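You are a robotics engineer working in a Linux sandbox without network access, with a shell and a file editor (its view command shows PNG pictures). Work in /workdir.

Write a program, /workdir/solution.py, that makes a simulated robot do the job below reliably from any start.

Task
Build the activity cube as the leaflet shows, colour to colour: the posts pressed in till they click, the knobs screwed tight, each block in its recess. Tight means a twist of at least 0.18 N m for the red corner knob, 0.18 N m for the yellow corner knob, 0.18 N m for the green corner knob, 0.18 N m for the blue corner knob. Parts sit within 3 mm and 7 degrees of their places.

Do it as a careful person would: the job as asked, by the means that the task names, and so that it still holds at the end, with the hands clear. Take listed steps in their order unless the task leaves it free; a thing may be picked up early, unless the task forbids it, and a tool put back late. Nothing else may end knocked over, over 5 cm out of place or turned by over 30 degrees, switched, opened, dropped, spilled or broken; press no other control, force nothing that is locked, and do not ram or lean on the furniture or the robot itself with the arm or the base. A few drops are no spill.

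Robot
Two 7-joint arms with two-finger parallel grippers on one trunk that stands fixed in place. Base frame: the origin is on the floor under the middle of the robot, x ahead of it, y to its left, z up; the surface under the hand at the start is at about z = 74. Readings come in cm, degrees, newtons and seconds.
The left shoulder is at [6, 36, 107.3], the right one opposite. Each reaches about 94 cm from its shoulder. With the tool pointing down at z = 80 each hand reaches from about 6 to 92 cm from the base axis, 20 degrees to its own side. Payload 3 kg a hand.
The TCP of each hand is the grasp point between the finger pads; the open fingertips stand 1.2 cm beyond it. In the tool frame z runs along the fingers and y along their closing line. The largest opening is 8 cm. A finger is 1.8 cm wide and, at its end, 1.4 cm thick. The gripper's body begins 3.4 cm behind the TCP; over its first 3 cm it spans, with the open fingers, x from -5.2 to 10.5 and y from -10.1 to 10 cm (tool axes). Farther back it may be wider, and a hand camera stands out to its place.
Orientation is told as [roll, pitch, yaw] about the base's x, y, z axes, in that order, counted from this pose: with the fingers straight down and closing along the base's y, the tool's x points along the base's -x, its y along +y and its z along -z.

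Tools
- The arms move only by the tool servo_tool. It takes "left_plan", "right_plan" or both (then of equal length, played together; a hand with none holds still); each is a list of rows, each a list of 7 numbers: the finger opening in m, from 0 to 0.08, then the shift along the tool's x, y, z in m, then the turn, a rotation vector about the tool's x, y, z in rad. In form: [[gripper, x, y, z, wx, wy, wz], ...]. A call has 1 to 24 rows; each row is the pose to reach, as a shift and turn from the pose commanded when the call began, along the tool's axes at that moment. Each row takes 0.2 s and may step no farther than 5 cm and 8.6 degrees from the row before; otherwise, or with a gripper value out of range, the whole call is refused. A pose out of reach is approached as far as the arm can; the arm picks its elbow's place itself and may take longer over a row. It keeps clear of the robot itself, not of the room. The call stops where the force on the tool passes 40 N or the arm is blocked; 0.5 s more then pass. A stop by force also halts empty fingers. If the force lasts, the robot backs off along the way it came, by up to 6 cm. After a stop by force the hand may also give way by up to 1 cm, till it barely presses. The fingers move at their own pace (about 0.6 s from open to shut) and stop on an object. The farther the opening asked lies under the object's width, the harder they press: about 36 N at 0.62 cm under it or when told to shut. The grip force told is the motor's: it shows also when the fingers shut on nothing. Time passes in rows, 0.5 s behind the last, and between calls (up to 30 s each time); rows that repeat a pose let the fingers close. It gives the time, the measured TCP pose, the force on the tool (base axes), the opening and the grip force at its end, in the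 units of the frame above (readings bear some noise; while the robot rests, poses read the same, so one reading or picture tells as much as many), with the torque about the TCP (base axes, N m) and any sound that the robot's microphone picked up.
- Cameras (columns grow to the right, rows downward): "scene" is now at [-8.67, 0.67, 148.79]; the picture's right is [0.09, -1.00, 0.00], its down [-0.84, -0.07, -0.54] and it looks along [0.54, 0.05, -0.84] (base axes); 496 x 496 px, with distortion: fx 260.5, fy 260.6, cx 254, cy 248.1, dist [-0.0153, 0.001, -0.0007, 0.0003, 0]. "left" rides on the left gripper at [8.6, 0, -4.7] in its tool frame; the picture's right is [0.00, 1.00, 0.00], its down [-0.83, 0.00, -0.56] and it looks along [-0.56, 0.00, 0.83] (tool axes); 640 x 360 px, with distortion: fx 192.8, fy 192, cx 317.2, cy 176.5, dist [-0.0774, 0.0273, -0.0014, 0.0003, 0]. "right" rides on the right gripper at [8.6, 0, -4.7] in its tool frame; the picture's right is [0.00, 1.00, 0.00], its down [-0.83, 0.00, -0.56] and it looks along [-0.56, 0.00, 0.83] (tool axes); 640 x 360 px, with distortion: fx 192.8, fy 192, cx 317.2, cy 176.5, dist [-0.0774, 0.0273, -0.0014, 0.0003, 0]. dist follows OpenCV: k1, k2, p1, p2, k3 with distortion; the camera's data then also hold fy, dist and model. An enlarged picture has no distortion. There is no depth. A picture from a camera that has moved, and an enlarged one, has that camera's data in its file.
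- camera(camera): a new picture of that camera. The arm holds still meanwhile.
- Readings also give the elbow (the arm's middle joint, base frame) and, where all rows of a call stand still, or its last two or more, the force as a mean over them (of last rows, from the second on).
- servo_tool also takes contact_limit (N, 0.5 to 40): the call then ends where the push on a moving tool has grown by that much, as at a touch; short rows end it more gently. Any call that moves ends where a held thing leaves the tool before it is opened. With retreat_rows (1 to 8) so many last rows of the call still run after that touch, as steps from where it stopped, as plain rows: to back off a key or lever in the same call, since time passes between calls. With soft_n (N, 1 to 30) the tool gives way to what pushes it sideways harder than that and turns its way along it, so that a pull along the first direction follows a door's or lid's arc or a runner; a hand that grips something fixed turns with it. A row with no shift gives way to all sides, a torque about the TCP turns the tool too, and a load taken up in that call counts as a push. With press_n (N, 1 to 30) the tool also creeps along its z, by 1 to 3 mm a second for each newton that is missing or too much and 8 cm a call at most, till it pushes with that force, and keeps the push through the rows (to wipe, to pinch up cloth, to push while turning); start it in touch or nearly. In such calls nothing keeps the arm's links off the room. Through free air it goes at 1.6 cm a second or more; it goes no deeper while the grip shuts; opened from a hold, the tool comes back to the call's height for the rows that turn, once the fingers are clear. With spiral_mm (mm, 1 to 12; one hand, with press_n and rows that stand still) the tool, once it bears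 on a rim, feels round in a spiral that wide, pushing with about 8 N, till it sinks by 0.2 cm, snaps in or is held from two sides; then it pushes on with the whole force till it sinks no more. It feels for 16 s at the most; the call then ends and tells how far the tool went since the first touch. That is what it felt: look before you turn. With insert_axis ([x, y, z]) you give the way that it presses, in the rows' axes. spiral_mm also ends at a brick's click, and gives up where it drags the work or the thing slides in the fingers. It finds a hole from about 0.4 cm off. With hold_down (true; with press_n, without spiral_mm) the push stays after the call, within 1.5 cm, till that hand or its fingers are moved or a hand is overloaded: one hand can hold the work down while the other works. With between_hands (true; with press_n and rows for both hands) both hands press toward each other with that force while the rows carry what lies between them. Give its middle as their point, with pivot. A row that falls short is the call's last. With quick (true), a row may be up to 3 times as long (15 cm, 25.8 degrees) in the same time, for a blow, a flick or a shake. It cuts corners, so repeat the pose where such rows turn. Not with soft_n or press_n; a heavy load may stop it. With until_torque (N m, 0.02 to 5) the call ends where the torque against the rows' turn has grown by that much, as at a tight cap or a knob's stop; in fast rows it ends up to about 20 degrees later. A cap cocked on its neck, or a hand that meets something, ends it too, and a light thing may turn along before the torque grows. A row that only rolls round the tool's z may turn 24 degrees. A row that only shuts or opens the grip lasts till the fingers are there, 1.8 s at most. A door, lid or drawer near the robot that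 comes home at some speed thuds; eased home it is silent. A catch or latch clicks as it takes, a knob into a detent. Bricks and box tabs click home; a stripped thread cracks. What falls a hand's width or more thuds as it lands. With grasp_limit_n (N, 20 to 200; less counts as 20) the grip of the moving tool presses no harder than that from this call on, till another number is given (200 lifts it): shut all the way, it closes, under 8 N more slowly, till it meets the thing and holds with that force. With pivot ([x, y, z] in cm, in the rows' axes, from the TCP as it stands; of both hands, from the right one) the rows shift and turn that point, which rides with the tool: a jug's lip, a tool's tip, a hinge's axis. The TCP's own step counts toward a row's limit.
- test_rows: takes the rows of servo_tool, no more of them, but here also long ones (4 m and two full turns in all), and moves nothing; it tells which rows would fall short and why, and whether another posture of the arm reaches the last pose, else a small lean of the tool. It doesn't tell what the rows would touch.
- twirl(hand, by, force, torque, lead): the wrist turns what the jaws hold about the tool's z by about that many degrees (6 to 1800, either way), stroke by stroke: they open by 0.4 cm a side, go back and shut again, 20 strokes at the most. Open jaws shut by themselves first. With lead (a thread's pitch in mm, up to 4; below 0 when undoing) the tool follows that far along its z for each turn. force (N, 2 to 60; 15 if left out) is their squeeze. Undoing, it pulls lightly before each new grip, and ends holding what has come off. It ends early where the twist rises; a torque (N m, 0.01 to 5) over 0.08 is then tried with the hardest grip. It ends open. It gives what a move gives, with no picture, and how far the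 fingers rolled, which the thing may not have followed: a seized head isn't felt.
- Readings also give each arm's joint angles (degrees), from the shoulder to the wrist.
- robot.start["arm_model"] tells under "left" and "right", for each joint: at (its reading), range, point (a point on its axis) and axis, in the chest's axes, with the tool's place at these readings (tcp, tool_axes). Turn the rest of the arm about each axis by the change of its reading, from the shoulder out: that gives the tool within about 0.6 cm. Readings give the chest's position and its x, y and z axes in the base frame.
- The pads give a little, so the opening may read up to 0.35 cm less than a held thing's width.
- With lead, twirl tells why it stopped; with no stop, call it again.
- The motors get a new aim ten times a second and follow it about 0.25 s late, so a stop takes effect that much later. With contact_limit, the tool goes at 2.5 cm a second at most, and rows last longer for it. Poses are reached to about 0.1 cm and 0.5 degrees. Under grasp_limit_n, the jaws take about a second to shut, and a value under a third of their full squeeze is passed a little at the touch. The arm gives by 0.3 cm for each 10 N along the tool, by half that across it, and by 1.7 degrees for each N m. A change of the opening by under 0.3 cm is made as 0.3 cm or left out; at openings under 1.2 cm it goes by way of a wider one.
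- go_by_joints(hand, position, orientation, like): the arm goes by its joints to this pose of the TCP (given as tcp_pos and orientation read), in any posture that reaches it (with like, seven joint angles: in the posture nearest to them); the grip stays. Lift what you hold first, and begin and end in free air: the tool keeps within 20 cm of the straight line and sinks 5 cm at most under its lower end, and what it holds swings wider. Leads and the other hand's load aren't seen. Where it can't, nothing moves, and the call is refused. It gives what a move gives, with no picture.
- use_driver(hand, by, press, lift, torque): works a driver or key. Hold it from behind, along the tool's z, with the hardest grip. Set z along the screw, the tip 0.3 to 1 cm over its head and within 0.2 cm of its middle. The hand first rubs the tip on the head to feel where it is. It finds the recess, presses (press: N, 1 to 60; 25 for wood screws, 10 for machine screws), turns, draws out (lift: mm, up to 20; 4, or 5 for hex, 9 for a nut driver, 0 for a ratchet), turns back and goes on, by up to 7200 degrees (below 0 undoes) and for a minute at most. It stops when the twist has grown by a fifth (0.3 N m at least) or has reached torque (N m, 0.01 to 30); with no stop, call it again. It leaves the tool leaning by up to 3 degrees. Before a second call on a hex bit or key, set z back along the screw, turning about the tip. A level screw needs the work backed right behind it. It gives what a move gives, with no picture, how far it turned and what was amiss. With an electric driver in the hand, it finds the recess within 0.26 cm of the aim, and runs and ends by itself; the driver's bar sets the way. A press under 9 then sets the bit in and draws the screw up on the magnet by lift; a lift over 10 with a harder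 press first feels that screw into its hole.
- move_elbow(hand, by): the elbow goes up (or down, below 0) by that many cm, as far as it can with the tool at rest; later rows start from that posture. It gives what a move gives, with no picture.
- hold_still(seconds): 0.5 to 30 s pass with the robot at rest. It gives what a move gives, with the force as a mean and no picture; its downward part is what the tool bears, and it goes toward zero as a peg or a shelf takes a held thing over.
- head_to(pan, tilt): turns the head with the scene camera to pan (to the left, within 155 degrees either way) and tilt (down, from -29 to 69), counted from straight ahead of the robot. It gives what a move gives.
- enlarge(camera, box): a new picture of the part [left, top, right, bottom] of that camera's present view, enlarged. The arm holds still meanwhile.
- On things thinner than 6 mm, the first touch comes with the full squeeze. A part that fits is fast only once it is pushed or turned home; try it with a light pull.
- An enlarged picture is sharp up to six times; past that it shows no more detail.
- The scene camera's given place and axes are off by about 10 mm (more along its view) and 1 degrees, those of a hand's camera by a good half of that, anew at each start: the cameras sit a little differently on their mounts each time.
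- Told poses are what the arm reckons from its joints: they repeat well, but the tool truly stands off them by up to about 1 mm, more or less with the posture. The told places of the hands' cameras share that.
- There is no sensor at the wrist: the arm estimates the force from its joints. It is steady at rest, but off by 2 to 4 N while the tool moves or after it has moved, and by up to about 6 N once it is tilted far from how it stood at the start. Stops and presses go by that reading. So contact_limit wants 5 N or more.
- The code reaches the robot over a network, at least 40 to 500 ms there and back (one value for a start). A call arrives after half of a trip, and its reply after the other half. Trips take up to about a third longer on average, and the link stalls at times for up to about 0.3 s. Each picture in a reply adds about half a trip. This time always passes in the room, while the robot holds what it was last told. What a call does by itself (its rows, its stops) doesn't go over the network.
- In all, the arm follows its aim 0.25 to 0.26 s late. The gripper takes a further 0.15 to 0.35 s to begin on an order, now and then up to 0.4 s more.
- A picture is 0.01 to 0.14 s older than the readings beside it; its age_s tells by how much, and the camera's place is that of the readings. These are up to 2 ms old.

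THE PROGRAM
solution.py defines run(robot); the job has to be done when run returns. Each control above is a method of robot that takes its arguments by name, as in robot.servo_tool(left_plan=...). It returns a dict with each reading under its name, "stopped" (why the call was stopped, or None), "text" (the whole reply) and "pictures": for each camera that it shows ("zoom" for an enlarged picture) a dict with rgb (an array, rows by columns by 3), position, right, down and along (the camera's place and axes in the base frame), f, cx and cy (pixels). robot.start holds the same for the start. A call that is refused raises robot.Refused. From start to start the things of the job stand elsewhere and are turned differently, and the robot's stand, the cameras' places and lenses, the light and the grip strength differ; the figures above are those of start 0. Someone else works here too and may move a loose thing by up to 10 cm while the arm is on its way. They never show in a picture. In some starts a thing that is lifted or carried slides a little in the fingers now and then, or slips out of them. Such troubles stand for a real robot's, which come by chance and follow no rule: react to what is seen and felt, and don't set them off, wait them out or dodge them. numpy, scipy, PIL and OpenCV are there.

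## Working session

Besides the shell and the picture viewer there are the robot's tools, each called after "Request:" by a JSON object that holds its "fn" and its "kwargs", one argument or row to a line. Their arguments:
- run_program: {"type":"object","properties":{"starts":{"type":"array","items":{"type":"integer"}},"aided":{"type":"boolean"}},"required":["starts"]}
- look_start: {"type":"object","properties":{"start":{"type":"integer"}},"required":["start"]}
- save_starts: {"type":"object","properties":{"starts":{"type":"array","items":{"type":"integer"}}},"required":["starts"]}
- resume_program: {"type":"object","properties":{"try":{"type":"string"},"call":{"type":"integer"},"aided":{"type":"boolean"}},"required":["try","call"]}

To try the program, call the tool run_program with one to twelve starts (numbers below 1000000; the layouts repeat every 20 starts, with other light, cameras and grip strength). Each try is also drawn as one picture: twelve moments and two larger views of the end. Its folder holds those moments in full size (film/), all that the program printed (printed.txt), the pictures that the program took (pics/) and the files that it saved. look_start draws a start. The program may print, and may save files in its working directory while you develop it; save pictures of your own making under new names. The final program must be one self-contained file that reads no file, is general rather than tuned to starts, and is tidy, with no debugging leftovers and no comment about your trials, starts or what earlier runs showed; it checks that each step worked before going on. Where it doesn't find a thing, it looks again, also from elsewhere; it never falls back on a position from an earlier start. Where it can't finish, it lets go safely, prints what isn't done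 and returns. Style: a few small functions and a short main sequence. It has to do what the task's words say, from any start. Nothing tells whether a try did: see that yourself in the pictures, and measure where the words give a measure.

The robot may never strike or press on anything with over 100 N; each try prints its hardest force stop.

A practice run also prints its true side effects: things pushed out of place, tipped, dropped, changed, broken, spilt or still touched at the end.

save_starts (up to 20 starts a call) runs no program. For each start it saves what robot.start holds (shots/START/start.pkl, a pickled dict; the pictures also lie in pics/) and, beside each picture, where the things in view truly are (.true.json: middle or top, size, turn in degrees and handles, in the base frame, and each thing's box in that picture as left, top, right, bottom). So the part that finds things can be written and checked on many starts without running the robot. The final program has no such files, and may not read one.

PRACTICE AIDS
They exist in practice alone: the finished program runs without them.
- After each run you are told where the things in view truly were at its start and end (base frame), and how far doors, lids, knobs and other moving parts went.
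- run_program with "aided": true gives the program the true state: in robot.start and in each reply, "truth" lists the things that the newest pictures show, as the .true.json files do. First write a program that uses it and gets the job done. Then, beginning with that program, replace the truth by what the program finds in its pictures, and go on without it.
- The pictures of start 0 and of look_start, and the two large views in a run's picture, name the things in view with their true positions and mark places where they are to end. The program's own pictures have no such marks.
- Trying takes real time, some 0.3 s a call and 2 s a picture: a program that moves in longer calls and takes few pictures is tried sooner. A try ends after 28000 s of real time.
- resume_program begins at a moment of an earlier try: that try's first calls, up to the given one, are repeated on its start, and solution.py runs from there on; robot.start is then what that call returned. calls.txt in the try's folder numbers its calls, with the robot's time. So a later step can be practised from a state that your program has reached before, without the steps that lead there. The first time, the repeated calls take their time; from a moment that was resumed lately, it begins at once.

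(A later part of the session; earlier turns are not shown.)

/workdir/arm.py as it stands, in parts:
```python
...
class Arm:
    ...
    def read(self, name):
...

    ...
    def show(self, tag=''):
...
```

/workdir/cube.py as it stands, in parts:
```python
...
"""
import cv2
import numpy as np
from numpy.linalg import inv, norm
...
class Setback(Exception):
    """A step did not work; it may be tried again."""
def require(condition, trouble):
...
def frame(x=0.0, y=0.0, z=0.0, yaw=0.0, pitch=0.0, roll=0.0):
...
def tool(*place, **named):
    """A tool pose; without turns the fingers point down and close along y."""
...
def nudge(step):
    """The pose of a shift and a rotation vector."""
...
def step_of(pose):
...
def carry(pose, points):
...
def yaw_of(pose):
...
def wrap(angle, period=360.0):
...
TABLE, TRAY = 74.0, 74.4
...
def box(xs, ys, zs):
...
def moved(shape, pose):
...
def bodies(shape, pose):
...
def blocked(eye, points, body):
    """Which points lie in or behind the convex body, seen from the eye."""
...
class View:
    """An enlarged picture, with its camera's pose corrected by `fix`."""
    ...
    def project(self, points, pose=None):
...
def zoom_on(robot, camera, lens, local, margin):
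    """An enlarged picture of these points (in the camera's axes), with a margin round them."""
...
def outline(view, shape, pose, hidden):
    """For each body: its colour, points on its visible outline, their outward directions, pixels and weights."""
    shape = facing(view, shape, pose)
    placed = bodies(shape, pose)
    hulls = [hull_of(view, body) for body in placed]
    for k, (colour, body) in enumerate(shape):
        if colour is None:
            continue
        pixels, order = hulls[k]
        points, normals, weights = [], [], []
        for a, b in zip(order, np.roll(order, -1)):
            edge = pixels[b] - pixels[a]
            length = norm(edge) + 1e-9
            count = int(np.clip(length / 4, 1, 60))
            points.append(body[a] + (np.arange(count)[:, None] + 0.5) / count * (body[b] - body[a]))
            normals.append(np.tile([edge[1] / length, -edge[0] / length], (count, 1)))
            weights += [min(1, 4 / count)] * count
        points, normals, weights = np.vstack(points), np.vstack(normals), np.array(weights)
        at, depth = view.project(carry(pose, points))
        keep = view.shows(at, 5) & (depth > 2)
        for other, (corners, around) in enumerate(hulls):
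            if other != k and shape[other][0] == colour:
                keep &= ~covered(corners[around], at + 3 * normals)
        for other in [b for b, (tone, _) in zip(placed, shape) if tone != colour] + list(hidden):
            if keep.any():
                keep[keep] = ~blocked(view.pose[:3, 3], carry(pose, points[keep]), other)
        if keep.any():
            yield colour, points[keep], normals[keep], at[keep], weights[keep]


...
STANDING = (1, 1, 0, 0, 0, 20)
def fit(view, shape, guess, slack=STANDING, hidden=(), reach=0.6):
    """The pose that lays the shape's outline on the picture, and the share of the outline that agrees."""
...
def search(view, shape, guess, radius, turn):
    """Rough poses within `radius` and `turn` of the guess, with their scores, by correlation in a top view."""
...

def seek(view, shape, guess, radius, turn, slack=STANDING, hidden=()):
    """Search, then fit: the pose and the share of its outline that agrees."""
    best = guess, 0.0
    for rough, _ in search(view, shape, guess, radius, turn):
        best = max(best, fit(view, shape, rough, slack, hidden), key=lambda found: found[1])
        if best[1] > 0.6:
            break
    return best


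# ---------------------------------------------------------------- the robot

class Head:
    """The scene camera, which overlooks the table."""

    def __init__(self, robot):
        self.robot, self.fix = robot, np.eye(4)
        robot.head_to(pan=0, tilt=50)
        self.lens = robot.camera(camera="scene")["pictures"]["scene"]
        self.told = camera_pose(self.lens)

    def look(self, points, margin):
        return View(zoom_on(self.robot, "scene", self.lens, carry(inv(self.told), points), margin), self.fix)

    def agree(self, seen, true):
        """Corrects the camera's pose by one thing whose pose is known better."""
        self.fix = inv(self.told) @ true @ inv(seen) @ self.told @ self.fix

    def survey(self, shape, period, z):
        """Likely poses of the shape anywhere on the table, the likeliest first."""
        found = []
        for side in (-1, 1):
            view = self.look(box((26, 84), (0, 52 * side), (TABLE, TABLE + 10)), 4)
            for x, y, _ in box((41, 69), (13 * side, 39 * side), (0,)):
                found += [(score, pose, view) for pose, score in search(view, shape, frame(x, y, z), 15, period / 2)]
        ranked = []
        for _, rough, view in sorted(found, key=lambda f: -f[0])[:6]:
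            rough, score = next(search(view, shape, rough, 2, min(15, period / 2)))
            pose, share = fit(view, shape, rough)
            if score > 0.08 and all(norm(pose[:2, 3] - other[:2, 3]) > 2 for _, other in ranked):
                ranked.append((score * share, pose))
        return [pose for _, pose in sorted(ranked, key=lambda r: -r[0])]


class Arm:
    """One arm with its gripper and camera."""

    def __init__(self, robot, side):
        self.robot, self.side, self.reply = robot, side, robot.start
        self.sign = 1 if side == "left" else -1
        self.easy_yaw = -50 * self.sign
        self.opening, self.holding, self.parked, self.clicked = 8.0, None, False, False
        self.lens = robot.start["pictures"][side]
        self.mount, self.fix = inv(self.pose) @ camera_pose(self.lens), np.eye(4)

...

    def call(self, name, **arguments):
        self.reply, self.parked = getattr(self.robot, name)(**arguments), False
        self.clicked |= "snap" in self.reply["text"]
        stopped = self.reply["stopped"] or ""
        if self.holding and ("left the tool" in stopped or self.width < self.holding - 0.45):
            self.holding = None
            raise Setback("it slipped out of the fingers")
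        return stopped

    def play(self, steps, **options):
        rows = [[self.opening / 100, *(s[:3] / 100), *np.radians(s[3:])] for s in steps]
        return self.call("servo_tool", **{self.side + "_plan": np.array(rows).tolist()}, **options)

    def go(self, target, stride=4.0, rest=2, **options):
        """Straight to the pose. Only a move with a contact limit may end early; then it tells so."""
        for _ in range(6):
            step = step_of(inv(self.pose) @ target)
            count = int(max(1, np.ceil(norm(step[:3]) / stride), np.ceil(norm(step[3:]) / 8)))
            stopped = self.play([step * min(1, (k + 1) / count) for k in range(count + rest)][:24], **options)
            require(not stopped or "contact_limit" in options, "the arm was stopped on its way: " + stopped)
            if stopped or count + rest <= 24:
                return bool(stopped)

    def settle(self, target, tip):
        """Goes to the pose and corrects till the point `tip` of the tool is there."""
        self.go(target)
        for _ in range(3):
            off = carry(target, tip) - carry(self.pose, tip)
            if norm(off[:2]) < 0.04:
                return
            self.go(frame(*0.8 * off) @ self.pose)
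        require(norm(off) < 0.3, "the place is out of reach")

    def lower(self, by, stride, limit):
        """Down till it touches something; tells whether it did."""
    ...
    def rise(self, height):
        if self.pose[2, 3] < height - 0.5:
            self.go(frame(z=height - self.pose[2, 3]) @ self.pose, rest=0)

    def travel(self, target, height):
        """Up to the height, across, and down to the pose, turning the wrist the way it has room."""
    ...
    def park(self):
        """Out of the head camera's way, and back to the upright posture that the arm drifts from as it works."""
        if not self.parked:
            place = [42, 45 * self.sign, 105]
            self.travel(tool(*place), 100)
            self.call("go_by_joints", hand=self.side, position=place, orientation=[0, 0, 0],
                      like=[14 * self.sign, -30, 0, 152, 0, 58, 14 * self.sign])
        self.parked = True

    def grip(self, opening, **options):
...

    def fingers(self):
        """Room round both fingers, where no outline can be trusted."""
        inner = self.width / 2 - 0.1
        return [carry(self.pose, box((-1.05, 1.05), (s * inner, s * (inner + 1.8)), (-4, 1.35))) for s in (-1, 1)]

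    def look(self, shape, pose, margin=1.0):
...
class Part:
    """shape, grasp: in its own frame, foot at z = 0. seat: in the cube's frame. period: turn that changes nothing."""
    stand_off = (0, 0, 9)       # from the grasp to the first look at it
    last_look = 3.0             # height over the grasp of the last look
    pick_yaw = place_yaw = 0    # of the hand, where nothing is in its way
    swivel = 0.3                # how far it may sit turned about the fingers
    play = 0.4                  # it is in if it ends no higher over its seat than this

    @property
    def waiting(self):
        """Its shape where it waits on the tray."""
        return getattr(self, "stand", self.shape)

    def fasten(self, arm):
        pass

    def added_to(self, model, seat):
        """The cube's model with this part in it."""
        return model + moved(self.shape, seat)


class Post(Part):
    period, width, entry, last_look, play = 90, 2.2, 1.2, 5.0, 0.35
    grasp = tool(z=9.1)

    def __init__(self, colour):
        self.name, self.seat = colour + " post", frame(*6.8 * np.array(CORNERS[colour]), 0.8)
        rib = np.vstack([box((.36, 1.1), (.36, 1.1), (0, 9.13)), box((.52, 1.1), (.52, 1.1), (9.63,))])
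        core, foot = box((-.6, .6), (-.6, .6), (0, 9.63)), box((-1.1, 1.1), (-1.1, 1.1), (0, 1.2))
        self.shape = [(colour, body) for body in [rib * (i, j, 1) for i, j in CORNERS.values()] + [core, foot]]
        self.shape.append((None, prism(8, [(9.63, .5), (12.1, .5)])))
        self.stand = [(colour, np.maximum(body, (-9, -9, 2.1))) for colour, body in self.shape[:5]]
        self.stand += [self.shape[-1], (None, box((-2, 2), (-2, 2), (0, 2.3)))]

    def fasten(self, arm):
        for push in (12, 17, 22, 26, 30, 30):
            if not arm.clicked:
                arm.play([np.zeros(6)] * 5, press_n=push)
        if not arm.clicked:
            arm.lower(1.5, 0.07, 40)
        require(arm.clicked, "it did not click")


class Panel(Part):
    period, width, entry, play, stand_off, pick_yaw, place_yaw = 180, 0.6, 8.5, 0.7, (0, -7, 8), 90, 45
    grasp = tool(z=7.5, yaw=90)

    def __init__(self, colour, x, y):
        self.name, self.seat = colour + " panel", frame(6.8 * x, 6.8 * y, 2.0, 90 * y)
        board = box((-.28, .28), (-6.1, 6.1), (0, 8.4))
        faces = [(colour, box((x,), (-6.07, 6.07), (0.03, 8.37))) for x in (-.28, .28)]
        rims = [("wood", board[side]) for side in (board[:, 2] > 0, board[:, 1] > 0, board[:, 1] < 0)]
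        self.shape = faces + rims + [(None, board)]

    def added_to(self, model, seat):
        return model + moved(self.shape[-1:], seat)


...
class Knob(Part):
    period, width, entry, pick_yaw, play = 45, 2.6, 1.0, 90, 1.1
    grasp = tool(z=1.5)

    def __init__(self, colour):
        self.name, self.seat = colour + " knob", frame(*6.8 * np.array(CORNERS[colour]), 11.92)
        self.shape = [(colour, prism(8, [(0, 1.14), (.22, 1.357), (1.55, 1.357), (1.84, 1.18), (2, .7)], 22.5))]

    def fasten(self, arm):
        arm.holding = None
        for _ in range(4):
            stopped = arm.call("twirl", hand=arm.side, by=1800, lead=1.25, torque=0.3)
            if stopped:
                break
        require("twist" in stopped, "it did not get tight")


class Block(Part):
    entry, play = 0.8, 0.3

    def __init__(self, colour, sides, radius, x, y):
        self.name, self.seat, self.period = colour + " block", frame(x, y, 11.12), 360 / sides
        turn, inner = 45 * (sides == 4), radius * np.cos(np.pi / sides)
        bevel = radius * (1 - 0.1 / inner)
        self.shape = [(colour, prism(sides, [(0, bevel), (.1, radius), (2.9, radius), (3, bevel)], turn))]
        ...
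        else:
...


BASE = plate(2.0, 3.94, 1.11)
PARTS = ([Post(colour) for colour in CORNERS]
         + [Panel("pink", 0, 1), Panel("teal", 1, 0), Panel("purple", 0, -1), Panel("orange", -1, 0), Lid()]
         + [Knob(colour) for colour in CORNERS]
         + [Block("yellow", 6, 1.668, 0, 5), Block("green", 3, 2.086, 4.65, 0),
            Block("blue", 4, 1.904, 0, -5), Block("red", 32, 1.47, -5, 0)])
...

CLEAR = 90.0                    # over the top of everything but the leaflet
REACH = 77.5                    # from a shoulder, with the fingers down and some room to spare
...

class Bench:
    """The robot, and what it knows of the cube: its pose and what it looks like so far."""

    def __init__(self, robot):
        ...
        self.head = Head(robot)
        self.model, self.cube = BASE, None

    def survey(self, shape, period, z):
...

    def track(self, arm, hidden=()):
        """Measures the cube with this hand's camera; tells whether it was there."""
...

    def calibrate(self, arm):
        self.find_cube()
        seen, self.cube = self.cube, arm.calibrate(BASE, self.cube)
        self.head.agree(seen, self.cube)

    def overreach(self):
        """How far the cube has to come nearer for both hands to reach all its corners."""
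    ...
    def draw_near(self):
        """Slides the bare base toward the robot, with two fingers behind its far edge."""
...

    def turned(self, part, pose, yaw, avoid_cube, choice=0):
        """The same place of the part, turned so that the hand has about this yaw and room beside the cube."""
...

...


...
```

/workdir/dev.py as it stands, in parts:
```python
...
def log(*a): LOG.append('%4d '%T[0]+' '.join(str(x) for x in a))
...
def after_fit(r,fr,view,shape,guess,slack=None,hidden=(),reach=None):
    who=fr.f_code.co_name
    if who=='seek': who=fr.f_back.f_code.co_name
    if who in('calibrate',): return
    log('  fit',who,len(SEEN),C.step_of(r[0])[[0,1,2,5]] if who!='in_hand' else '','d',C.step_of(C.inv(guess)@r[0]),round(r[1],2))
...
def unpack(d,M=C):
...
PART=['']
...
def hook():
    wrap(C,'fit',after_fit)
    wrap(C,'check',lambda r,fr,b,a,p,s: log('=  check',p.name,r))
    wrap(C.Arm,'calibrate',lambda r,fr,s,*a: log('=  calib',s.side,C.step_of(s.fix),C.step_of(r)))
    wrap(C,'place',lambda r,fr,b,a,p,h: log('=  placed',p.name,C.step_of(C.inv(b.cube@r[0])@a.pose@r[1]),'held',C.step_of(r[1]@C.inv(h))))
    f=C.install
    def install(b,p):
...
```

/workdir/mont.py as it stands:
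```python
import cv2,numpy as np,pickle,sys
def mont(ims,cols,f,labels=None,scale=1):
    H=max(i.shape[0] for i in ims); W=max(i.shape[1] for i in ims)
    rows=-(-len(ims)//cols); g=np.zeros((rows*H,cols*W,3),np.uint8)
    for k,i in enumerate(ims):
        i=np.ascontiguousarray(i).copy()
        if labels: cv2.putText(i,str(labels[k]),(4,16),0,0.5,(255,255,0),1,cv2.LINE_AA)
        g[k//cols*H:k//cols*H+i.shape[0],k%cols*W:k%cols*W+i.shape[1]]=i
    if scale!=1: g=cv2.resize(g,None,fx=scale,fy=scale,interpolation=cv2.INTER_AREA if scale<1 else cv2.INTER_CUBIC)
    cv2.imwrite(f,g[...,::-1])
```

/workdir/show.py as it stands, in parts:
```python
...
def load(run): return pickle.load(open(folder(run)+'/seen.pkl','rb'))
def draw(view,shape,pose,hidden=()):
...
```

```bash
cd /workdir; cp cube.py my/cube_v1.py; python - <<'E'
s=open('cube.py').read()
def rep(a,b,n=1):
    global s
    assert s.count(a)==n,(a,s.count(a))
    s=s.replace(a,b)
def between(a,b,new):
    global s
    i=s.index(a); j=s.index(b,i) if b else len(s)
    s=s[:i]+new+s[j:]

rep('import cv2\n','from contextlib import suppress\n\nimport cv2\n')

between('def seek(','# ---------------------------------------------------------------- the robot','''def seek(view, shape, guess, radius, turn, slack=STANDING, hidden=()):
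    """Search, then fit: the pose and the share of its outline that agrees."""
    best = guess, 0.0
    for rough, _ in search(view, shape, guess, radius, turn):
        for yaw in (0, -0.6 * turn, 0.6 * turn):
            if best[1] < 0.8:
                best = max(best, fit(view, shape, rough @ frame(yaw=yaw), slack, hidden), key=lambda found: found[1])
    return best


def likeliest(cameras, shape, period, z, possible):
    """The best pose of the shape anywhere on the table, from one camera for each half of it; or None."""
    found = []
    for camera, side in zip(cameras, (1, -1)):
        view = camera.look([(None, box((26, 84), (0, 52 * side), (TABLE, TABLE + 10)))], frame(), 4)
        for x, y, _ in box((41, 69), (13 * side, 39 * side), (0,)):
            found += [(score, pose, view) for pose, score in search(view, shape, frame(x, y, z), 15, period / 2)
                      if possible(pose)]
    best = 0.0, None
    for _, rough, view in sorted(found, key=lambda f: -f[0])[:6]:
        rough, score = next(search(view, shape, rough, 2, min(15, period / 2)))
        pose, share = fit(view, shape, rough)
        if score > 0.06 and possible(pose) and score * share > best[0]:
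            best = score * share, pose
    return best[1]


def lift_between(sightings):
    """How much higher than assumed a thing stands, from its poses in two views."""
    (first, one), (second, other) = [(pose[:3, 3], pose[:3, 3] + (0, 0, 1.2) - view.pose[:3, 3])
                                     for view, pose in sightings]
    parallax = one[:2] / one[2] - other[:2] / other[2]
    return parallax @ (second - first)[:2] / (parallax @ parallax)


''')

between('    def look(self, points, margin):','    def agree(','''    def look(self, shape, pose, margin):
        local = carry(inv(self.told), np.vstack(bodies(shape, pose)))
        return View(zoom_on(self.robot, "scene", self.lens, local, margin), self.fix)

''')
between('\n    def survey(self, shape, period, z):\n        """Likely','\n\nclass Arm','')

between('    def call(self, name','    def play(','''    def call(self, name, **arguments):
        try:
            self.reply, self.parked = getattr(self.robot, name)(**arguments), False
        except self.robot.Refused as refusal:
            raise Setback(f"the robot refused a move: {refusal}") from None
        self.clicked |= "snap" in self.reply["text"]
        stopped = self.reply["stopped"] or ""
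        if self.holding and ("left the tool" in stopped or self.width < self.holding - 0.45):
            self.holding = None
            raise Setback("it slipped out of the fingers")
        return stopped

''')
between('    def go(self, target','    def settle(','''    def leaned(self, pose):
        """The pose, leaned outward about the TCP where the arm could not fold tightly enough for it."""
        offset = pose[:3, 3] - SHOULDER * (1, self.sign, 1)
        hinge = np.array([-offset[1], offset[0], 0]) / norm(offset[:2])
        for lean in np.arange(0, 25, 0.5):
            turn = Rotation.from_rotvec(lean * hinge, degrees=True)
            along = turn.apply(pose[:3, 2])
            if norm(offset - WRIST_BACK * along + WRIST_IN * np.cross(hinge, along)) > FOLDED:
                break
        return nudge([*pose[:3, 3], *lean * hinge]) @ frame(*-pose[:3, 3]) @ pose

    def go(self, target, stride=4.0, rest=2, **options):
        """Straight to the pose. Only a move with a contact limit may end early; then it tells so."""
        target = self.leaned(target)
        for _ in range(8):
            step = step_of(inv(self.pose) @ target)
            count = int(max(1, np.ceil(norm(step[:3]) / stride), np.ceil(norm(step[3:]) / 8)))
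            stopped = self.play([step * min(1, (k + 1) / count) for k in range(count + rest)][:24], **options)
            require(not stopped or "contact_limit" in options, "the arm was stopped on its way: " + stopped)
            if stopped or count + rest <= 24:
                break
        require(stopped or norm(target[:3, 3] - self.pose[:3, 3]) < 3, "the place is out of reach")
        return bool(stopped)

''')
rep('''            self.go(frame(z=height - self.pose[2, 3]) @ self.pose, rest=0)

    def travel''','''            self.go(frame(z=height - self.pose[2, 3]) @ self.pose, 0.7 if self.holding else 4, rest=0)

    def travel''')
rep('''            self.call("go_by_joints", hand=self.side, position=place, orientation=[0, 0, 0],
                      like=[14 * self.sign, -30, 0, 152, 0, 58, 14 * self.sign])
''','''            with suppress(Setback):
                self.call("go_by_joints", hand=self.side, position=place, orientation=[0, 0, 0],
                          like=[14 * self.sign, -30, 0, 152, 0, 58, 14 * self.sign])
''')
rep('''# ---------------------------------------------------------------- the robot

''','''# ---------------------------------------------------------------- the robot

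SHOULDER = np.array([6, 36, 107.3])     # the left one
WRIST_BACK, WRIST_IN = 20.7, 8.8        # from the TCP to the wrist joint: along the fingers, and toward the shoulder
FOLDED = 21.9                           # the wrist comes no nearer to the shoulder
REACH = 77.5                            # from a shoulder, with the fingers down and some room to spare
CLEAR = 90.0                            # over the top of everything but the leaflet
HAND = np.vstack([box((-3.2, 3.2), np.linspace(-10, 10, 5), (-3.4,)), box((-5.2, 7, 10.5), (-4, 4), (-3.4,))])


''')
between('CLEAR = 90.0                    # over','class Bench','')
rep('''    def fingers(self):''','''    def insert(self, held, there, depth, play):
        """Lowers the held thing into its place, feeling round if it meets the rim; tells whether it went home."""
        def gap():
            return (inv(there) @ self.pose @ held)[2, 3]

        self.settle(there @ frame(z=depth + 0.4) @ inv(held), held[:3, 3])
        touched = self.lower(gap() + 0.8, 0.12, 8)
        for feeling in ({}, {"spiral_mm": 3}):
            if gap() > play:
                self.play([np.zeros(6)] * 5, press_n=8, **feeling)
                if play < gap() < depth - 0.8:
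                    self.lower(gap() + 0.8, 0.12, 8)
        return touched and gap() < play

    def fingers(self):''')

# parts
rep('''    play = 0.4                  # it is in if it ends no higher over its seat than this
''','''    play = 0.4                  # it is in if it ends no higher over its seat than this
    loose = True                # it waits in no holder, so it may stand on the tray or beside it
''')
rep('''    period, width, entry, last_look, play = 90, 2.2, 1.2, 5.0, 0.35''','''    period, width, entry, last_look, play, loose = 90, 2.2, 1.2, 5.0, 0.35, False''')
rep('''    period, width, entry, play, stand_off, pick_yaw, place_yaw = 180, 0.6, 8.5, 0.7, (0, -7, 8), 90, 45
''','''    period, width, entry, play, loose = 180, 0.6, 8.5, 0.5, False
    stand_off, pick_yaw, place_yaw = (0, -7, 8), 90, 45
''')
between('''    def fasten(self, arm):
        for push in''','\n\nclass Panel','''    def fasten(self, arm):
        for _ in range(2):
            for push in (12, 17, 22, 26, 30, 30):
                if not arm.clicked:
                    arm.play([np.zeros(6)] * 5, press_n=push)
            if not arm.clicked:
                arm.lower(1.5, 0.07, 40)
            if arm.clicked:
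                return
            arm.grip(self.width + 0.8)
            arm.take(self.width)
        raise Setback("it did not click")
''')
rep('''    def insert(self, held''','''    def take(self, width):
        self.grip(0)
        require(abs(self.width - width) < 0.3, "the fingers did not close on it")
        self.holding, self.clicked = width, False

    def insert(self, held''')
rep("    grasp = tool(z=1.5)\n","    grasp = tool(z=1.4)\n")
between('''    def fasten(self, arm):
        arm.holding = None''','\n\nclass Block','''    def fasten(self, arm):
        """It runs down about six turns; one that binds much sooner sits askew and is begun again."""
        arm.holding, rolled = None, 0
        for torque in (0.3, 0.3, 0.3, 0.3, 0.3, 0.25, 0.25, 0.25, 0.25):
            stopped = arm.call("twirl", hand=arm.side, by=1800, lead=1.25, torque=torque)
            rolled += arm.reply["fingers rolled"]
            if "twist" in stopped and rolled > 1500:
                return
            if "twist" in stopped:
                arm.call("twirl", hand=arm.side, by=-rolled - 90, lead=-1.25)
                rolled = max(0, rolled - abs(arm.reply["fingers rolled"]))
        raise Setback("it did not get tight")
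''')

between('    def survey(self, shape, period, z):','    def track(','''    def surveys(self, shape, period, z, possible):
        """Likely poses of the shape, each from new pictures: of the head camera, and of the hands' from the sides."""
        for cameras in ([self.head] * 2, [self.head] * 2, self.arms, [self.head] * 2, self.arms):
            for arm in self.arms:
                arm.park()
            pose = likeliest(cameras, shape, period, z, possible)
            if pose is not None:
                yield pose

    def find_cube(self):
        pose = next(self.surveys(self.model, 360, TABLE, lambda _: True), None)
        require(pose is not None, "the cube is not to be seen")
        self.cube = pose

    def in_the_open(self, pose):
        """Whether what seems to stand there is neither a part of the cube nor a picture on the leaflet behind it."""
        top = np.vstack([body for _, body in self.model])[:, 2].max()
        cube = carry(self.cube, box((-8.8, 8.8), (-8.8, 8.8), (0, top)))
        x, y = pose[:2, 3] - self.home
        return (x < 13 or abs(y) > 25) and not blocked(self.head.told[:3, 3], carry(pose, [[0, 0, 1]]), cube)[0]

''')
rep('self.model, self.cube = BASE, None','self.model, self.cube, self.home = BASE, None, None')
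rep('''        self.head.agree(seen, self.cube)
''','''        self.head.agree(seen, self.cube)
        self.home = self.cube[:2, 3]
''')

between('    def turned(self',None,'''    def turned(self, part, pose, yaw, avoid_cube=False):
        """The turns of the part that look alike; first those that give the hand this yaw and room beside the cube."""
        def cost(option):
            hand = option @ part.grasp
            gaps = np.abs(carry(inv(self.cube) @ hand, HAND)[:, :2]).max(1) - 8.8
            return abs(wrap(yaw_of(hand) - yaw)) + 100 * avoid_cube * max(0, 1 - gaps.min())

        return sorted((pose @ frame(yaw=a) for a in np.arange(0, 360, max(part.period, 22.5))), key=cost)


def locate(bench, part):
    """The arm that is to take the part, its camera's view of it from above, and the part's pose in that view."""
    empty = []

    def possible(pose):
        return bench.in_the_open(pose) and all(norm(pose[:2, 3] - place) > 1.5 for place in empty)

    for guess in bench.surveys(part.waiting, part.period, TRAY, possible):
        arm = bench.left if guess[1, 3] > bench.cube[1, 3] else bench.right
        arm.opening = part.width + 1.6
        guess = bench.turned(part, guess, part.pick_yaw)[0]
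        over = frame(z=CLEAR + 2 - TRAY - part.grasp[2, 3] - part.stand_off[2]) if not bench.beside(guess) else frame()
        arm.travel(over @ guess @ part.grasp @ frame(*np.multiply(part.stand_off, (1, -1, -1))), CLEAR + 2)
        view = arm.look(part.waiting, guess, 3)
        pose, share = seek(view, part.waiting, guess, 3, min(part.period / 2, 60), hidden=arm.fingers())
        if share > 0.5:
            return arm, view, pose
        empty.append(guess[:2, 3])
    raise Setback("it is not to be seen")


def reach_for(arm, part, sighting, pose):
    """Takes a last look from close by and lowers the open fingers round the part; its pose, or None if they bump."""
    hand = pose @ part.grasp
    arm.travel(frame(z=part.last_look) @ hand, arm.pose[2, 3])
    view = arm.look(part.waiting, pose)
    pose, share = fit(view, part.waiting, pose, hidden=arm.fingers())
    require(share > 0.4, "it is no longer where it was")
    lift = lift_between([sighting, (view, pose)])
    if part.loose and 0.25 < abs(lift) < 2.5:
        sight = pose[:3, 3] + (0, 0, 1.2) - view.pose[:3, 3]
        pose, _ = fit(view, part.waiting, frame(*sight * lift / sight[2]) @ pose, hidden=arm.fingers())
    hand = pose @ part.grasp
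    arm.settle(frame(z=2.5) @ hand, (0, 0, 0))
    arm.go(hand, 0.4, rest=1, contact_limit=10)
    return pose if abs(arm.pose[2, 3] - hand[2, 3]) < 0.3 else None


def pick(bench, arm, part, sighting):
    """Takes the part that was sighted; returns its pose as it stood and its pose in the hand."""
    arm.opening, height = part.width + 1.6, arm.pose[2, 3]
    for option in bench.turned(part, sighting[1], part.pick_yaw, part.loose)[:5]:
        pose = reach_for(arm, part, sighting, option)
        if pose is not None:
            off = step_of(inv(arm.pose) @ pose @ part.grasp)
            arm.take(part.width)
            return pose, nudge(off * (1, 0, 1, 0, 1, 0)) @ inv(part.grasp)
        arm.rise(height)
    raise Setback("the fingers find no room beside it")


def in_hand(arm, part, held, doubt):
    """The part's pose in the hand as the hand's camera shows it now; it may have slid down between the fingers."""
    view = arm.look(part.shape, arm.pose @ held, 1.5)
    hand = view.told @ inv(arm.mount)
    slack = (.2, .1, .4, .3, 2, part.swivel) if doubt else (.04, .1, .4, .3, .2, part.swivel)
    pose, share = hand, 0.0
    for slide in (0, 0.5, 1, 1.5):
        found = fit(view, moved(part.shape, held), hand @ frame(z=slide), slack, arm.fingers(), 0.5)
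        if found[1] > share + 0.04:
            pose, share = found
    require(share > 0.4, "it cannot be made out in the hand")
    return inv(hand) @ pose @ held


def place(bench, arm, part, held):
    """Sets the held part into its seat; returns the seat in the cube's frame."""
    seat = inv(bench.cube) @ bench.turned(part, bench.cube @ part.seat, part.place_yaw)[0]
    aside = frame(*seat[:2, 3] * 0.6 * isinstance(part, Panel), part.entry + 2.5)
    for attempt in range(3):
        arm.travel(bench.cube @ aside @ seat @ inv(held), CLEAR + part.grasp[2, 3])
        if not isinstance(part, Lid) and not bench.track(arm, bodies(part.shape, arm.pose @ held)):
            bench.find_cube()
            continue
        held = in_hand(arm, part, held, attempt == 1)
        if isinstance(part, Panel):
            arm.go(bench.cube @ seat @ frame(z=part.entry + 2.5) @ inv(held), rest=0)
        if arm.insert(held, bench.cube @ seat, part.entry, part.play):
            return seat
    raise Setback("it does not go into its place")


def put_back(arm, part, held, source):
    """Returns the held part to where it was taken, or else sets it down where the hand is."""
    try:
        arm.travel(source @ frame(z=4) @ inv(held), CLEAR + part.grasp[2, 3])
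        with suppress(Setback):
            held = in_hand(arm, part, held, False)
        arm.insert(held, source, 2.5, 0.5)
    except Setback:
        if arm.holding:
            arm.lower(arm.pose[2, 3] - TABLE, 0.3, 8)
    arm.grip(part.width + 1.4)


def astray(bench, arm, part, seat):
    """Looks at the part that was let go. Gives nothing if it sits in its seat, and else the view and its pose."""
    before, bench.model = bench.model, part.added_to(bench.model, seat)
    for height in (6, 10):
        spot = (bench.cube if isinstance(part, Panel) else bench.cube @ seat)[:2, 3]
        level = (bench.cube @ seat @ part.grasp)[2, 3] + height + 2 * isinstance(part, Panel)
        arm.travel(tool(*spot, level, yaw_of(arm.pose)), level)
        bench.track(arm)
        there = bench.cube @ seat
        view = arm.look(part.shape, there, 1.5)
        hidden = arm.fingers() + ([] if isinstance(part, Lid) else bodies(before, bench.cube))
        pose, share = max((fit(view, part.shape, there @ frame(z=z), (.2, .2, .5, 2, 2, 10), hidden)
                           for z in (0, 0.8)), key=lambda found: found[1])
        off = step_of(inv(there) @ pose)
        if share > 0.4 and norm(off[:3]) < part.play + 0.15 and norm(off[3:5]) < 6:
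            return None
    bench.model = before
    require(share > 0.4, "it is not in its place")
    return view, frame(*pose[:3, 3], yaw_of(pose))


def install(bench, part):
    """Finds the part, takes it to its seat and makes sure that it is in."""
    if isinstance(part, Lid):
        bench.sight_cube()
    arm, *sighting = locate(bench, part)
    for _ in range(3):
        source, held = pick(bench, arm, part, sighting)
        try:
            seat = place(bench, arm, part, held)
            part.fasten(arm)
        except Setback:
            if arm.holding:
                put_back(arm, part, held, source)
            raise
        arm.grip(part.width + 1.4)
        if isinstance(part, (Post, Knob)):
            bench.model = part.added_to(bench.model, seat)
            return
        sighting = astray(bench, arm, part, seat)
        if not sighting:
            return
    raise Setback("it does not stay in its place")


def persist(bench, step, subject):
    """Does the step, and does it anew after a setback."""
    for attempts_left in (4, 3, 2, 1, 0):
        try:
            return step(subject)
        except Setback as trouble:
            print("Setback:", trouble)
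            for arm in bench.arms:
                if not arm.parked:
                    arm.grip(min(8.0, arm.width + 1.4))
            if not attempts_left:
                raise


def build(bench, todo):
    try:
        if bench.cube is None:
            persist(bench, bench.calibrate, bench.right)
            persist(bench, bench.calibrate, bench.left)
            persist(bench, bench.draw_near, bench.left)
        while todo:
            persist(bench, lambda part: install(bench, part), todo[0])
            todo.pop(0)
    except Setback as trouble:
        print(f"Stopped, as {trouble}. Not done:", ", ".join(part.name for part in todo))
    for arm in bench.arms:
        with suppress(Setback):
            arm.park()


def run(robot):
    build(Bench(robot), list(PARTS))
''')
open('cube.py','w').write(s)
E
grep -n "def draw_near" -A22 cube.py
```

```text
709:    def draw_near(self):
710-        """Slides the bare base toward the robot, with two fingers behind its far edge."""
711-        arm = self.left
712-        for _ in range(4):
713-            arm.opening = 8.0
714-            arm.travel(tool(*self.cube[:2, 3], CLEAR), CLEAR)
715-            require(self.track(arm), "the base is not where it was seen")
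716-            if self.overreach() < 0.5:
717-                return
718-            behind = frame(*self.cube[:3, 3], wrap(yaw_of(self.cube), 90)) @ tool(10.5, 0, 1.8)
719-            arm.travel(frame(z=3) @ behind, CLEAR - 5)
720-            require(not arm.lower(3, 0.5, 10), "something is in the way behind the base")
721-            pull = self.overreach() + 0.3
722-            arm.go(frame(-pull - 0.8) @ arm.pose, 0.4, contact_limit=20)
723-            arm.go(frame(1) @ arm.pose)
724-            self.cube = frame(-pull) @ self.cube
725-        raise Setback("the base stays out of reach")
726-
727-    def turned(self, part, pose, yaw, avoid_cube=False):
728-        """The turns of the part that look alike; first those that give the hand this yaw and room beside the cube."""
729-        def cost(option):
730-            hand = option @ part.grasp
731-            gaps = np.abs(carry(inv(self.cube) @ hand, HAND)[:, :2]).max(1) - 8.8
```

```bash
cd /workdir; python - <<'E'
s=open('cube.py').read()
def rep(a,b,n=1):
    global s
    assert s.count(a)==n,(a,s.count(a))
    s=s.replace(a,b)
def between(a,b,new):
    global s
    i=s.index(a); j=s.index(b,i) if b else len(s)
    s=s[:i]+new+s[j:]
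between('        guess = bench.turned(part, guess, part.pick_yaw)[0]','        view = arm.look(part.waiting, guess, 3)','''        guess = bench.turned(part, guess, part.pick_yaw, part.loose)[0]
        arm.travel(guess @ part.grasp @ frame(*np.multiply(part.stand_off, (1, -1, -1))), CLEAR + 2)
''')
between('    def draw_near(self):','            if self.overreach() < 0.5','''    def draw_near(self, arm):
        """Slides the bare base toward the robot, with two fingers behind its far edge."""
        for _ in range(4):
            self.sight_cube(arm)
''')
rep('''    def calibrate(self, arm):
        self.find_cube()''','''    def sight_cube(self, arm):
        """Measures the cube from above with an empty hand, and looks for it first if it has been moved."""
        for _ in range(2):
            (self.left if arm is self.right else self.right).park()
            arm.opening = 8.0
            arm.travel(self.cube @ tool(z=CLEAR + 2.5 - TABLE), CLEAR + 2)
            if self.track(arm):
                return
            self.find_cube()
        raise Setback("the cube cannot be made out")

    def calibrate(self, arm):
        self.find_cube()''')
rep("        bench.sight_cube()\n","        bench.sight_cube(bench.left)\n")
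rep("if possible(pose)]","if possible(view, pose)]")
rep("and possible(pose) and","and possible(view, pose) and")
rep("lambda _: True","lambda *_: True")
rep("def in_the_open(self, pose):","def in_the_open(self, view, pose):")
rep("blocked(self.head.told[:3, 3], carry","blocked(view.pose[:3, 3], carry")
rep('''    def possible(pose):
        return bench.in_the_open(pose) and''','''    def possible(view, pose):
        return bench.in_the_open(view, pose) and''')
rep("        return touched and gap() < play\n","        return touched and -0.6 < gap() < play\n")
open('cube.py','w').write(s)

s=open('dev.py').read()
rep('''    wrap(C,'check',lambda r,fr,b,a,p,s: log('=  check',p.name,r))
''','''    wrap(C,'astray',lambda r,fr,b,a,p,s: log('=  astray' if r else '   sits',p.name,C.step_of(C.inv(SEEN[-1]['guess'])@SEEN[-1]['pose']),round(SEEN[-1]['share'],2)))
    wrap(C,'in_hand',lambda r,fr,a,p,h,d: log('=  held',p.name,C.step_of(r@C.inv(h)),d))
    wrap(C,'lift_between',lambda r,fr,s: log('   lift',round(r,2)))
    wrap(C,'likeliest',lambda r,fr,c,*a: log('   likeliest',type(c[0]).__name__,None if r is None else C.step_of(r)[[0,1,5]]))
''')
rep('''    wrap(C,'place',lambda r,fr,b,a,p,h: log('=  placed',p.name,C.step_of(C.inv(b.cube@r[0])@a.pose@r[1]),'held',C.step_of(r[1]@C.inv(h))))
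''','''    wrap(C.Arm,'insert',lambda r,fr,a,h,t,d,p: log('=  insert',PART[0],r,C.step_of(C.inv(t)@a.pose@h)))
''')
rep("    if who=='seek': who=fr.f_back.f_code.co_name\n","    while who in('seek','<genexpr>'): fr=fr.f_back; who=fr.f_code.co_name\n")
open('dev.py','w').write(s)
E
python - <<'E'
import sys; sys.path.insert(0,'/workdir')
import numpy as np, cube as C, dev, show, time
P={p.name:p for p in C.PARTS}
S=show.load('20_1')
for i in (19,27,35,43):
    e=S[i]; t=time.time(); p,s=C.seek(dev.unpack(e['view']),e['shape'],e['guess'],3,45,hidden=e['hidden']); print(C.step_of(p),s,time.time()-t)
class A: sign=1
for x,y,z in((33.1,37.1,77),(33.1,37.1,79.5),(33.1,37.1,86),(33.1,37.1,92),(33,25,77),(34.5,34.1,75.8),(34.5,28.3,83.5),(40,25,86)):
    p=C.Arm.leaned(A,C.tool(x,y,z,-90)); print(x,y,z,p[:3,3],p[:3,2],np.degrees(np.arccos(-p[2,2])))
# in-hand with slides, tight pitch
for run in '20_0 20_3 20_4 20_6 20_7'.split():
    S=show.load(run); out=[]
    for i,e in enumerate(S):
        if e['who']=='in_hand':
            v=dev.unpack(e['view']); part=P[e['part']]; hand=e['guess']; pose,share=hand,0
            for sl in (0,.5,1,1.5):
                f=C.fit(v,e['shape'],hand@C.frame(z=sl),(.04,.1,.4,.3,.2,part.swivel),e['hidden'],.5)
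                if f[1]>share+.04: pose,share=f
            print(run,i,e['part'],C.step_of(C.inv(hand)@pose),round(share,2),'was',C.step_of(C.inv(hand)@e['pose'])[[0,2,4]])
E
```

```text
[ 56.85 -31.53  74.4    0.     0.    -0.01] 0.9246578712841513 0.09484076499938965
[ 56.85 -31.53  74.4    0.     0.     0.01] 0.9379776276442574 0.08417606353759766
[ 56.82 -31.54  74.4    0.     0.    -0.15] 0.9223015539689206 0.08618903160095215
[ 56.83 -31.56  74.4    0.     0.    -0.26] 0.942988037668618 0.08490252494812012
33.1 37.1 77 [33.1 37.1 77. ] [-0.09 -0.   -1.  ] 4.999999999999919
33.1 37.1 79.5 [33.1 37.1 79.5] [-0.13 -0.01 -0.99] 7.500000000000012
33.1 37.1 86 [33.1 37.1 86. ] [-0.17 -0.01 -0.98] 9.999999999999975
33.1 37.1 92 [33.1 37.1 92. ] [-0.13 -0.01 -0.99] 7.500000000000012
33 25 77 [33. 25. 77.] [ 0.  0. -1.] 0.0
34.5 34.1 75.8 [34.5 34.1 75.8] [ 0.  0. -1.] 0.0
34.5 28.3 83.5 [34.5 28.3 83.5] [-0.05  0.01 -1.  ] 3.0000000000000444
40 25 86 [40. 25. 86.] [ 0.  0. -1.] 0.0
20_0 22 blue post [-0.03  0.03 -0.01  0.16 -0.17  0.01] 0.91 was [-0.   -0.01 -0.34]
20_0 34 green post [-0.01  0.02  0.01  0.3  -0.04  0.04] 0.92 was [-0.    0.01 -0.12]
20_0 46 yellow post [-0.02  0.03 -0.    0.07 -0.13  0.05] 0.89 was [ 0.   -0.01 -0.26]
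20_0 58 red post [-0.01  0.03  0.    0.06 -0.07  0.06] 0.86 was [ 0.    0.   -0.21]
20_0 70 pink panel [ 0.06  0.02  0.11  0.01  0.15 -0.12] 0.94 was [0.02 0.06 0.69]
20_0 84 teal panel [0.06 0.03 0.08 0.03 0.15 0.01] 0.83 was [0.01 0.01 0.89]
20_0 96 purple panel [0.07 0.02 0.13 0.05 0.18 0.05] 0.85 was [0.01 0.04 1.05]
20_0 108 orange panel [ 0.04  0.    0.14 -0.01  0.11 -0.13] 0.98 was [0.02 0.1  0.5 ]
20_0 120 lid [ 0.01 -0.2   0.03 -0.01  0.12  0.29] 0.92 was [0.01 0.03 0.13]
20_0 132 blue knob [ 0.01  0.03  0.48 -0.03 -0.02 -0.05] 0.9 was [ 0.01  0.49 -1.1 ]
20_0 146 green knob [ 0.01  0.03  0.06 -0.02 -0.03 -0.03] 0.88 was [ 0.    0.07 -1.65]
20_0 168 yellow knob [ 0.01  0.02  0.33 -0.02 -0.02 -0.02] 0.8 was [ 0.01  0.34 -1.26]
20_0 182 red knob [-0.    0.03  0.38 -0.02 -0.03 -0.06] 0.87 was [-0.    0.39 -1.32]
20_3 23 blue post [-0.01 -0.05  1.31 -0.04 -0.12 -0.06] 0.95 was [0.   0.81 1.44]
20_3 25 blue post [-0.04  0.01  0.51  0.18 -0.32 -0.06] 0.94 was [ 0.7   0.06 -3.32]
20_3 27 blue post [ 0.04 -0.09  0.01  0.55  0.24  0.08] 0.78 was [-0.01  0.02  0.65]
20_3 29 blue post [ 0.06 -0.01  0.05  0.49  0.39  0.02] 0.8 was [0.02 0.03 0.98]
20_4 22 blue post [ 0.01  0.04 -0.02  0.04  0.02 -0.04] 0.89 was [ 0.   -0.02  0.05]
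20_4 34 green post [ 0.    0.04 -0.03  0.07  0.05  0.02] 0.9 was [-0.   -0.03  0.04]
20_4 46 yellow post [ 0.02  0.04 -0.01  0.04  0.05  0.04] 0.9 was [ 0.   -0.01  0.13]
20_4 58 red post [ 0.01  0.05 -0.02  0.03  0.04  0.06] 0.88 was [ 0.01 -0.02  0.08]
20_4 72 pink panel [ 0.01  0.04  0.06 -0.11  0.04 -0.19] 0.99 was [0.   0.06 0.15]
20_4 84 teal panel [-0.    0.04  0.04 -0.09 -0.   -0.09] 0.86 was [-0.    0.04  0.  ]
20_4 96 purple panel [-0.    0.04  0.07 -0.07  0.01 -0.07] 0.88 was [-0.    0.05  0.08]
20_4 108 orange panel [ 0.    0.02  0.05 -0.1  -0.02 -0.14] 1.0 was [ 0.01  0.05 -0.1 ]
20_4 120 lid [-0.03  0.03  0.05 -0.09  0.01  0.02] 0.88 was [-0.03  0.05  0.01]
20_4 132 blue knob [ 0.01  0.05 -0.    0.01 -0.04 -0.02] 0.85 was [ 0.01  0.02 -2.08]
20_4 146 green knob [ 0.    0.04  0.01 -0.03 -0.04 -0.03] 0.84 was [ 0.    0.03 -1.92]
20_4 160 yellow knob [ 0.01  0.04  0.26 -0.03 -0.03 -0.03] 0.9 was [ 0.01  0.27 -1.44]
20_4 174 red knob [ 0.01  0.04 -0.02 -0.05 -0.02 -0.01] 0.89 was [ 0.   -0.   -1.34]
20_4 196 yellow block [-0.    0.03  0.19 -0.03 -0.01  0.02] 0.98 was [-0.   0.2 -0.5]
20_4 208 green block [-0.    0.03 -0.    0.04 -0.02  0.  ] 0.98 was [-0.    0.   -0.32]
20_4 220 blue block [-0.    0.02  0.72 -0.01  0.01  0.06] 0.98 was [-0.    0.7   0.91]
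20_4 232 red block [ 0.02  0.03  0.03 -0.03  0.01  0.  ] 0.99 was [0.02 0.02 0.21]
20_4 234 red block [ 0.02  0.   -0.01  0.   -0.01 -0.  ] 0.97 was [ 0.04 -0.02 -0.37]
20_6 22 blue post [ 0.03 -0.04 -0.04 -0.55  0.14  0.09] 0.95 was [ 0.01 -0.03  0.19]
20_6 34 green post [-0.01 -0.05 -0.05 -0.8  -0.09 -0.  ] 0.96 was [-0.   -0.05 -0.07]
20_6 46 yellow post [-0.07 -0.05  0.21 -0.11 -0.4  -0.02] 0.89 was [-0.    0.2  -0.97]
20_6 58 red post [-0.06 -0.03  0.19 -0.03 -0.32 -0.01] 0.88 was [-0.01  0.18 -0.71]
20_6 60 red post [-0.01  0.    0.    0.03 -0.03  0.07] 0.88 was [-0.01  0.   -0.05]
20_6 72 pink panel [ 0.01 -0.04  0.09 -0.09  0.02  0.09] 0.96 was [0.01 0.05 0.21]
20_6 84 teal panel [ 0.02 -0.04  0.04 -0.15  0.03  0.1 ] 0.98 was [0.01 0.03 0.15]
20_6 96 purple panel [ 0.01 -0.04  0.1  -0.14  0.01  0.08] 0.77 was [0.   0.09 0.05]
20_6 116 orange panel [ 0.02 -0.04  0.05 -0.07  0.05  0.1 ] 0.9 was [ 0.01 -0.03  0.34]
20_6 128 lid [-0.03 -0.12  0.02  0.2   0.11 -0.04] 0.93 was [-0.03  0.02  0.12]
20_6 140 blue knob [ 0.01 -0.06  0.03 -0.03 -0.05  0.03] 0.86 was [ 0.01  0.06 -3.27]
20_6 154 green knob [ 0.01 -0.06  0.   -0.02 -0.05  0.05] 0.78 was [ 0.    0.02 -2.41]
20_6 176 yellow knob [ 0.01 -0.06  0.    0.01 -0.05  0.  ] 0.84 was [ 0.01  0.03 -3.27]
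20_6 190 red knob [ 0.01 -0.05  0.01 -0.01 -0.05  0.01] 0.9 was [ 0.    0.04 -3.34]
20_6 204 yellow block [ 0.   -0.12  0.    0.04 -0.   -0.  ] 0.86 was [-0.   0.  -0.1]
20_6 206 yellow block [-0.   -0.   -0.   -0.    0.   -0.01] 0.83 was [-0.   -0.   -0.02]
20_6 218 green block [-0.04 -0.15  0.22 -0.    0.03  0.02] 0.81 was [-0.05  0.2   1.36]
20_6 220 green block [-0.04 -0.    0.02  0.01  0.02  0.03] 0.84 was [-0.13  0.05  1.21]
20_6 232 blue block [ 0.   -0.12  0.06  0.06  0.01 -0.04] 0.99 was [0.   0.05 0.33]
20_6 234 blue block [ 0.01 -0.   -0.    0.01  0.    0.01] 1.0 was [ 0.02 -0.01  0.  ]
20_6 246 red block [ 0.02 -0.11  0.05  0.08  0.05 -0.01] 0.92 was [0.02 0.03 0.81]
20_6 248 red block [ 0.02  0.   -0.01  0.1   0.    0.  ] 0.93 was [ 0.04 -0.02 -0.12]
20_7 22 blue post [-0.    0.07 -0.05  0.76 -0.05 -0.02] 0.95 was [-0.    0.24 -1.24]
20_7 34 green post [-0.11  0.07  0.27  0.12 -0.69  0.03] 0.9 was [-0.    0.24 -1.42]
20_7 36 green post [-0.02  0.    0.01 -0.04 -0.1  -0.04] 0.89 was [-0.01  0.   -0.15]
20_7 48 yellow post [-0.    0.07 -0.05 -0.02 -0.04  0.04] 0.93 was [-0.01  0.23 -1.15]
20_7 60 red post [-0.1   0.06  0.27 -0.08 -0.59  0.01] 0.89 was [-0.    0.25 -1.32]
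20_7 62 red post [-0.09  0.    0.03 -0.01 -0.66 -0.06] 0.89 was [-0.    0.01 -1.29]
20_7 74 pink panel [-0.04  0.07  0.03 -0.01 -0.08  0.06] 0.95 was [-0.01  0.06 -0.44]
20_7 86 teal panel [-0.05  0.07  0.05 -0.07 -0.12  0.03] 0.94 was [-0.01  0.1  -0.72]
20_7 98 purple panel [-0.03  0.08  0.05 -0.08 -0.08  0.02] 0.98 was [-0.01  0.08 -0.43]
20_7 110 orange panel [-0.02  0.07  0.05 -0.06 -0.04  0.01] 0.95 was [-0.01  0.07 -0.27]
20_7 122 lid [-0.04  0.09  0.03  0.06  0.09 -0.08] 0.9 was [-0.04  0.03  0.1 ]
20_7 134 blue knob [ 0.    0.08 -0.04  0.01 -0.03 -0.01] 0.86 was [-0.   -0.02 -2.1 ]
20_7 148 green knob [-0.01  0.08 -0.05 -0.   -0.04  0.01] 0.86 was [-0.01 -0.03 -1.82]
20_7 162 yellow knob [-0.    0.08 -0.06 -0.01 -0.03 -0.01] 0.92 was [-0.01 -0.04 -1.76]
20_7 176 red knob [-0.01  0.08 -0.08  0.03 -0.03  0.  ] 0.92 was [-0.01 -0.06 -1.75]
20_7 190 yellow block [-0.01  0.09  0.01 -0.14 -0.    0.04] 0.84 was [-0.01  0.01 -0.18]
20_7 192 yellow block [-0.01 -0.    0.01 -0.09  0.    0.04] 0.86 was [-0.02  0.01  0.24]
20_7 204 green block [-0.01  0.09 -0.04 -0.05 -0.02  0.06] 0.88 was [-0.   -0.03 -0.51]
20_7 216 blue block [-0.01  0.09  0.02 -0.06  0.    0.09] 1.0 was [-0.01  0.01  0.21]
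20_7 228 red block [ 0.02  0.09  0.01 -0.01  0.03 -0.  ] 1.0 was [ 0.01 -0.    0.52]
```

```bash
cd /workdir; python - <<'E'
import sys; sys.path.insert(0,'/workdir')
import numpy as np, cube as C, dev, show, cv2
from mont import mont
ims=[];L=[]
for run,i in (('20_7',34),('20_7',48),('20_6',46),('20_4',46)):
    e=show.load(run)[i]; v=dev.unpack(e['view']); hand=e['guess']
    for sl in (0,.5):
        p,s=C.fit(v,e['shape'],hand@C.frame(z=sl),(.04,.1,.4,.3,.2,.3),e['hidden'],.5)
        im=show.draw(v,e['shape'],p,e['hidden'])
        c=v.project(C.carry(hand,[[0,0,9.1]]))[0][0].astype(int)
        x0=np.clip(c[0]-80,0,480);y0=np.clip(c[1]-45,0,270)
        ims.append(cv2.resize(im[y0:y0+90,x0:x0+160],(640,360),interpolation=cv2.INTER_CUBIC)); L.append(f'{run} {i} {sl} z{C.step_of(C.inv(hand)@p)[2]:.2f} {s:.2f}')
mont(ims,2,'my/a.png',L,scale=.8)
E
```

```text
(no output)
```

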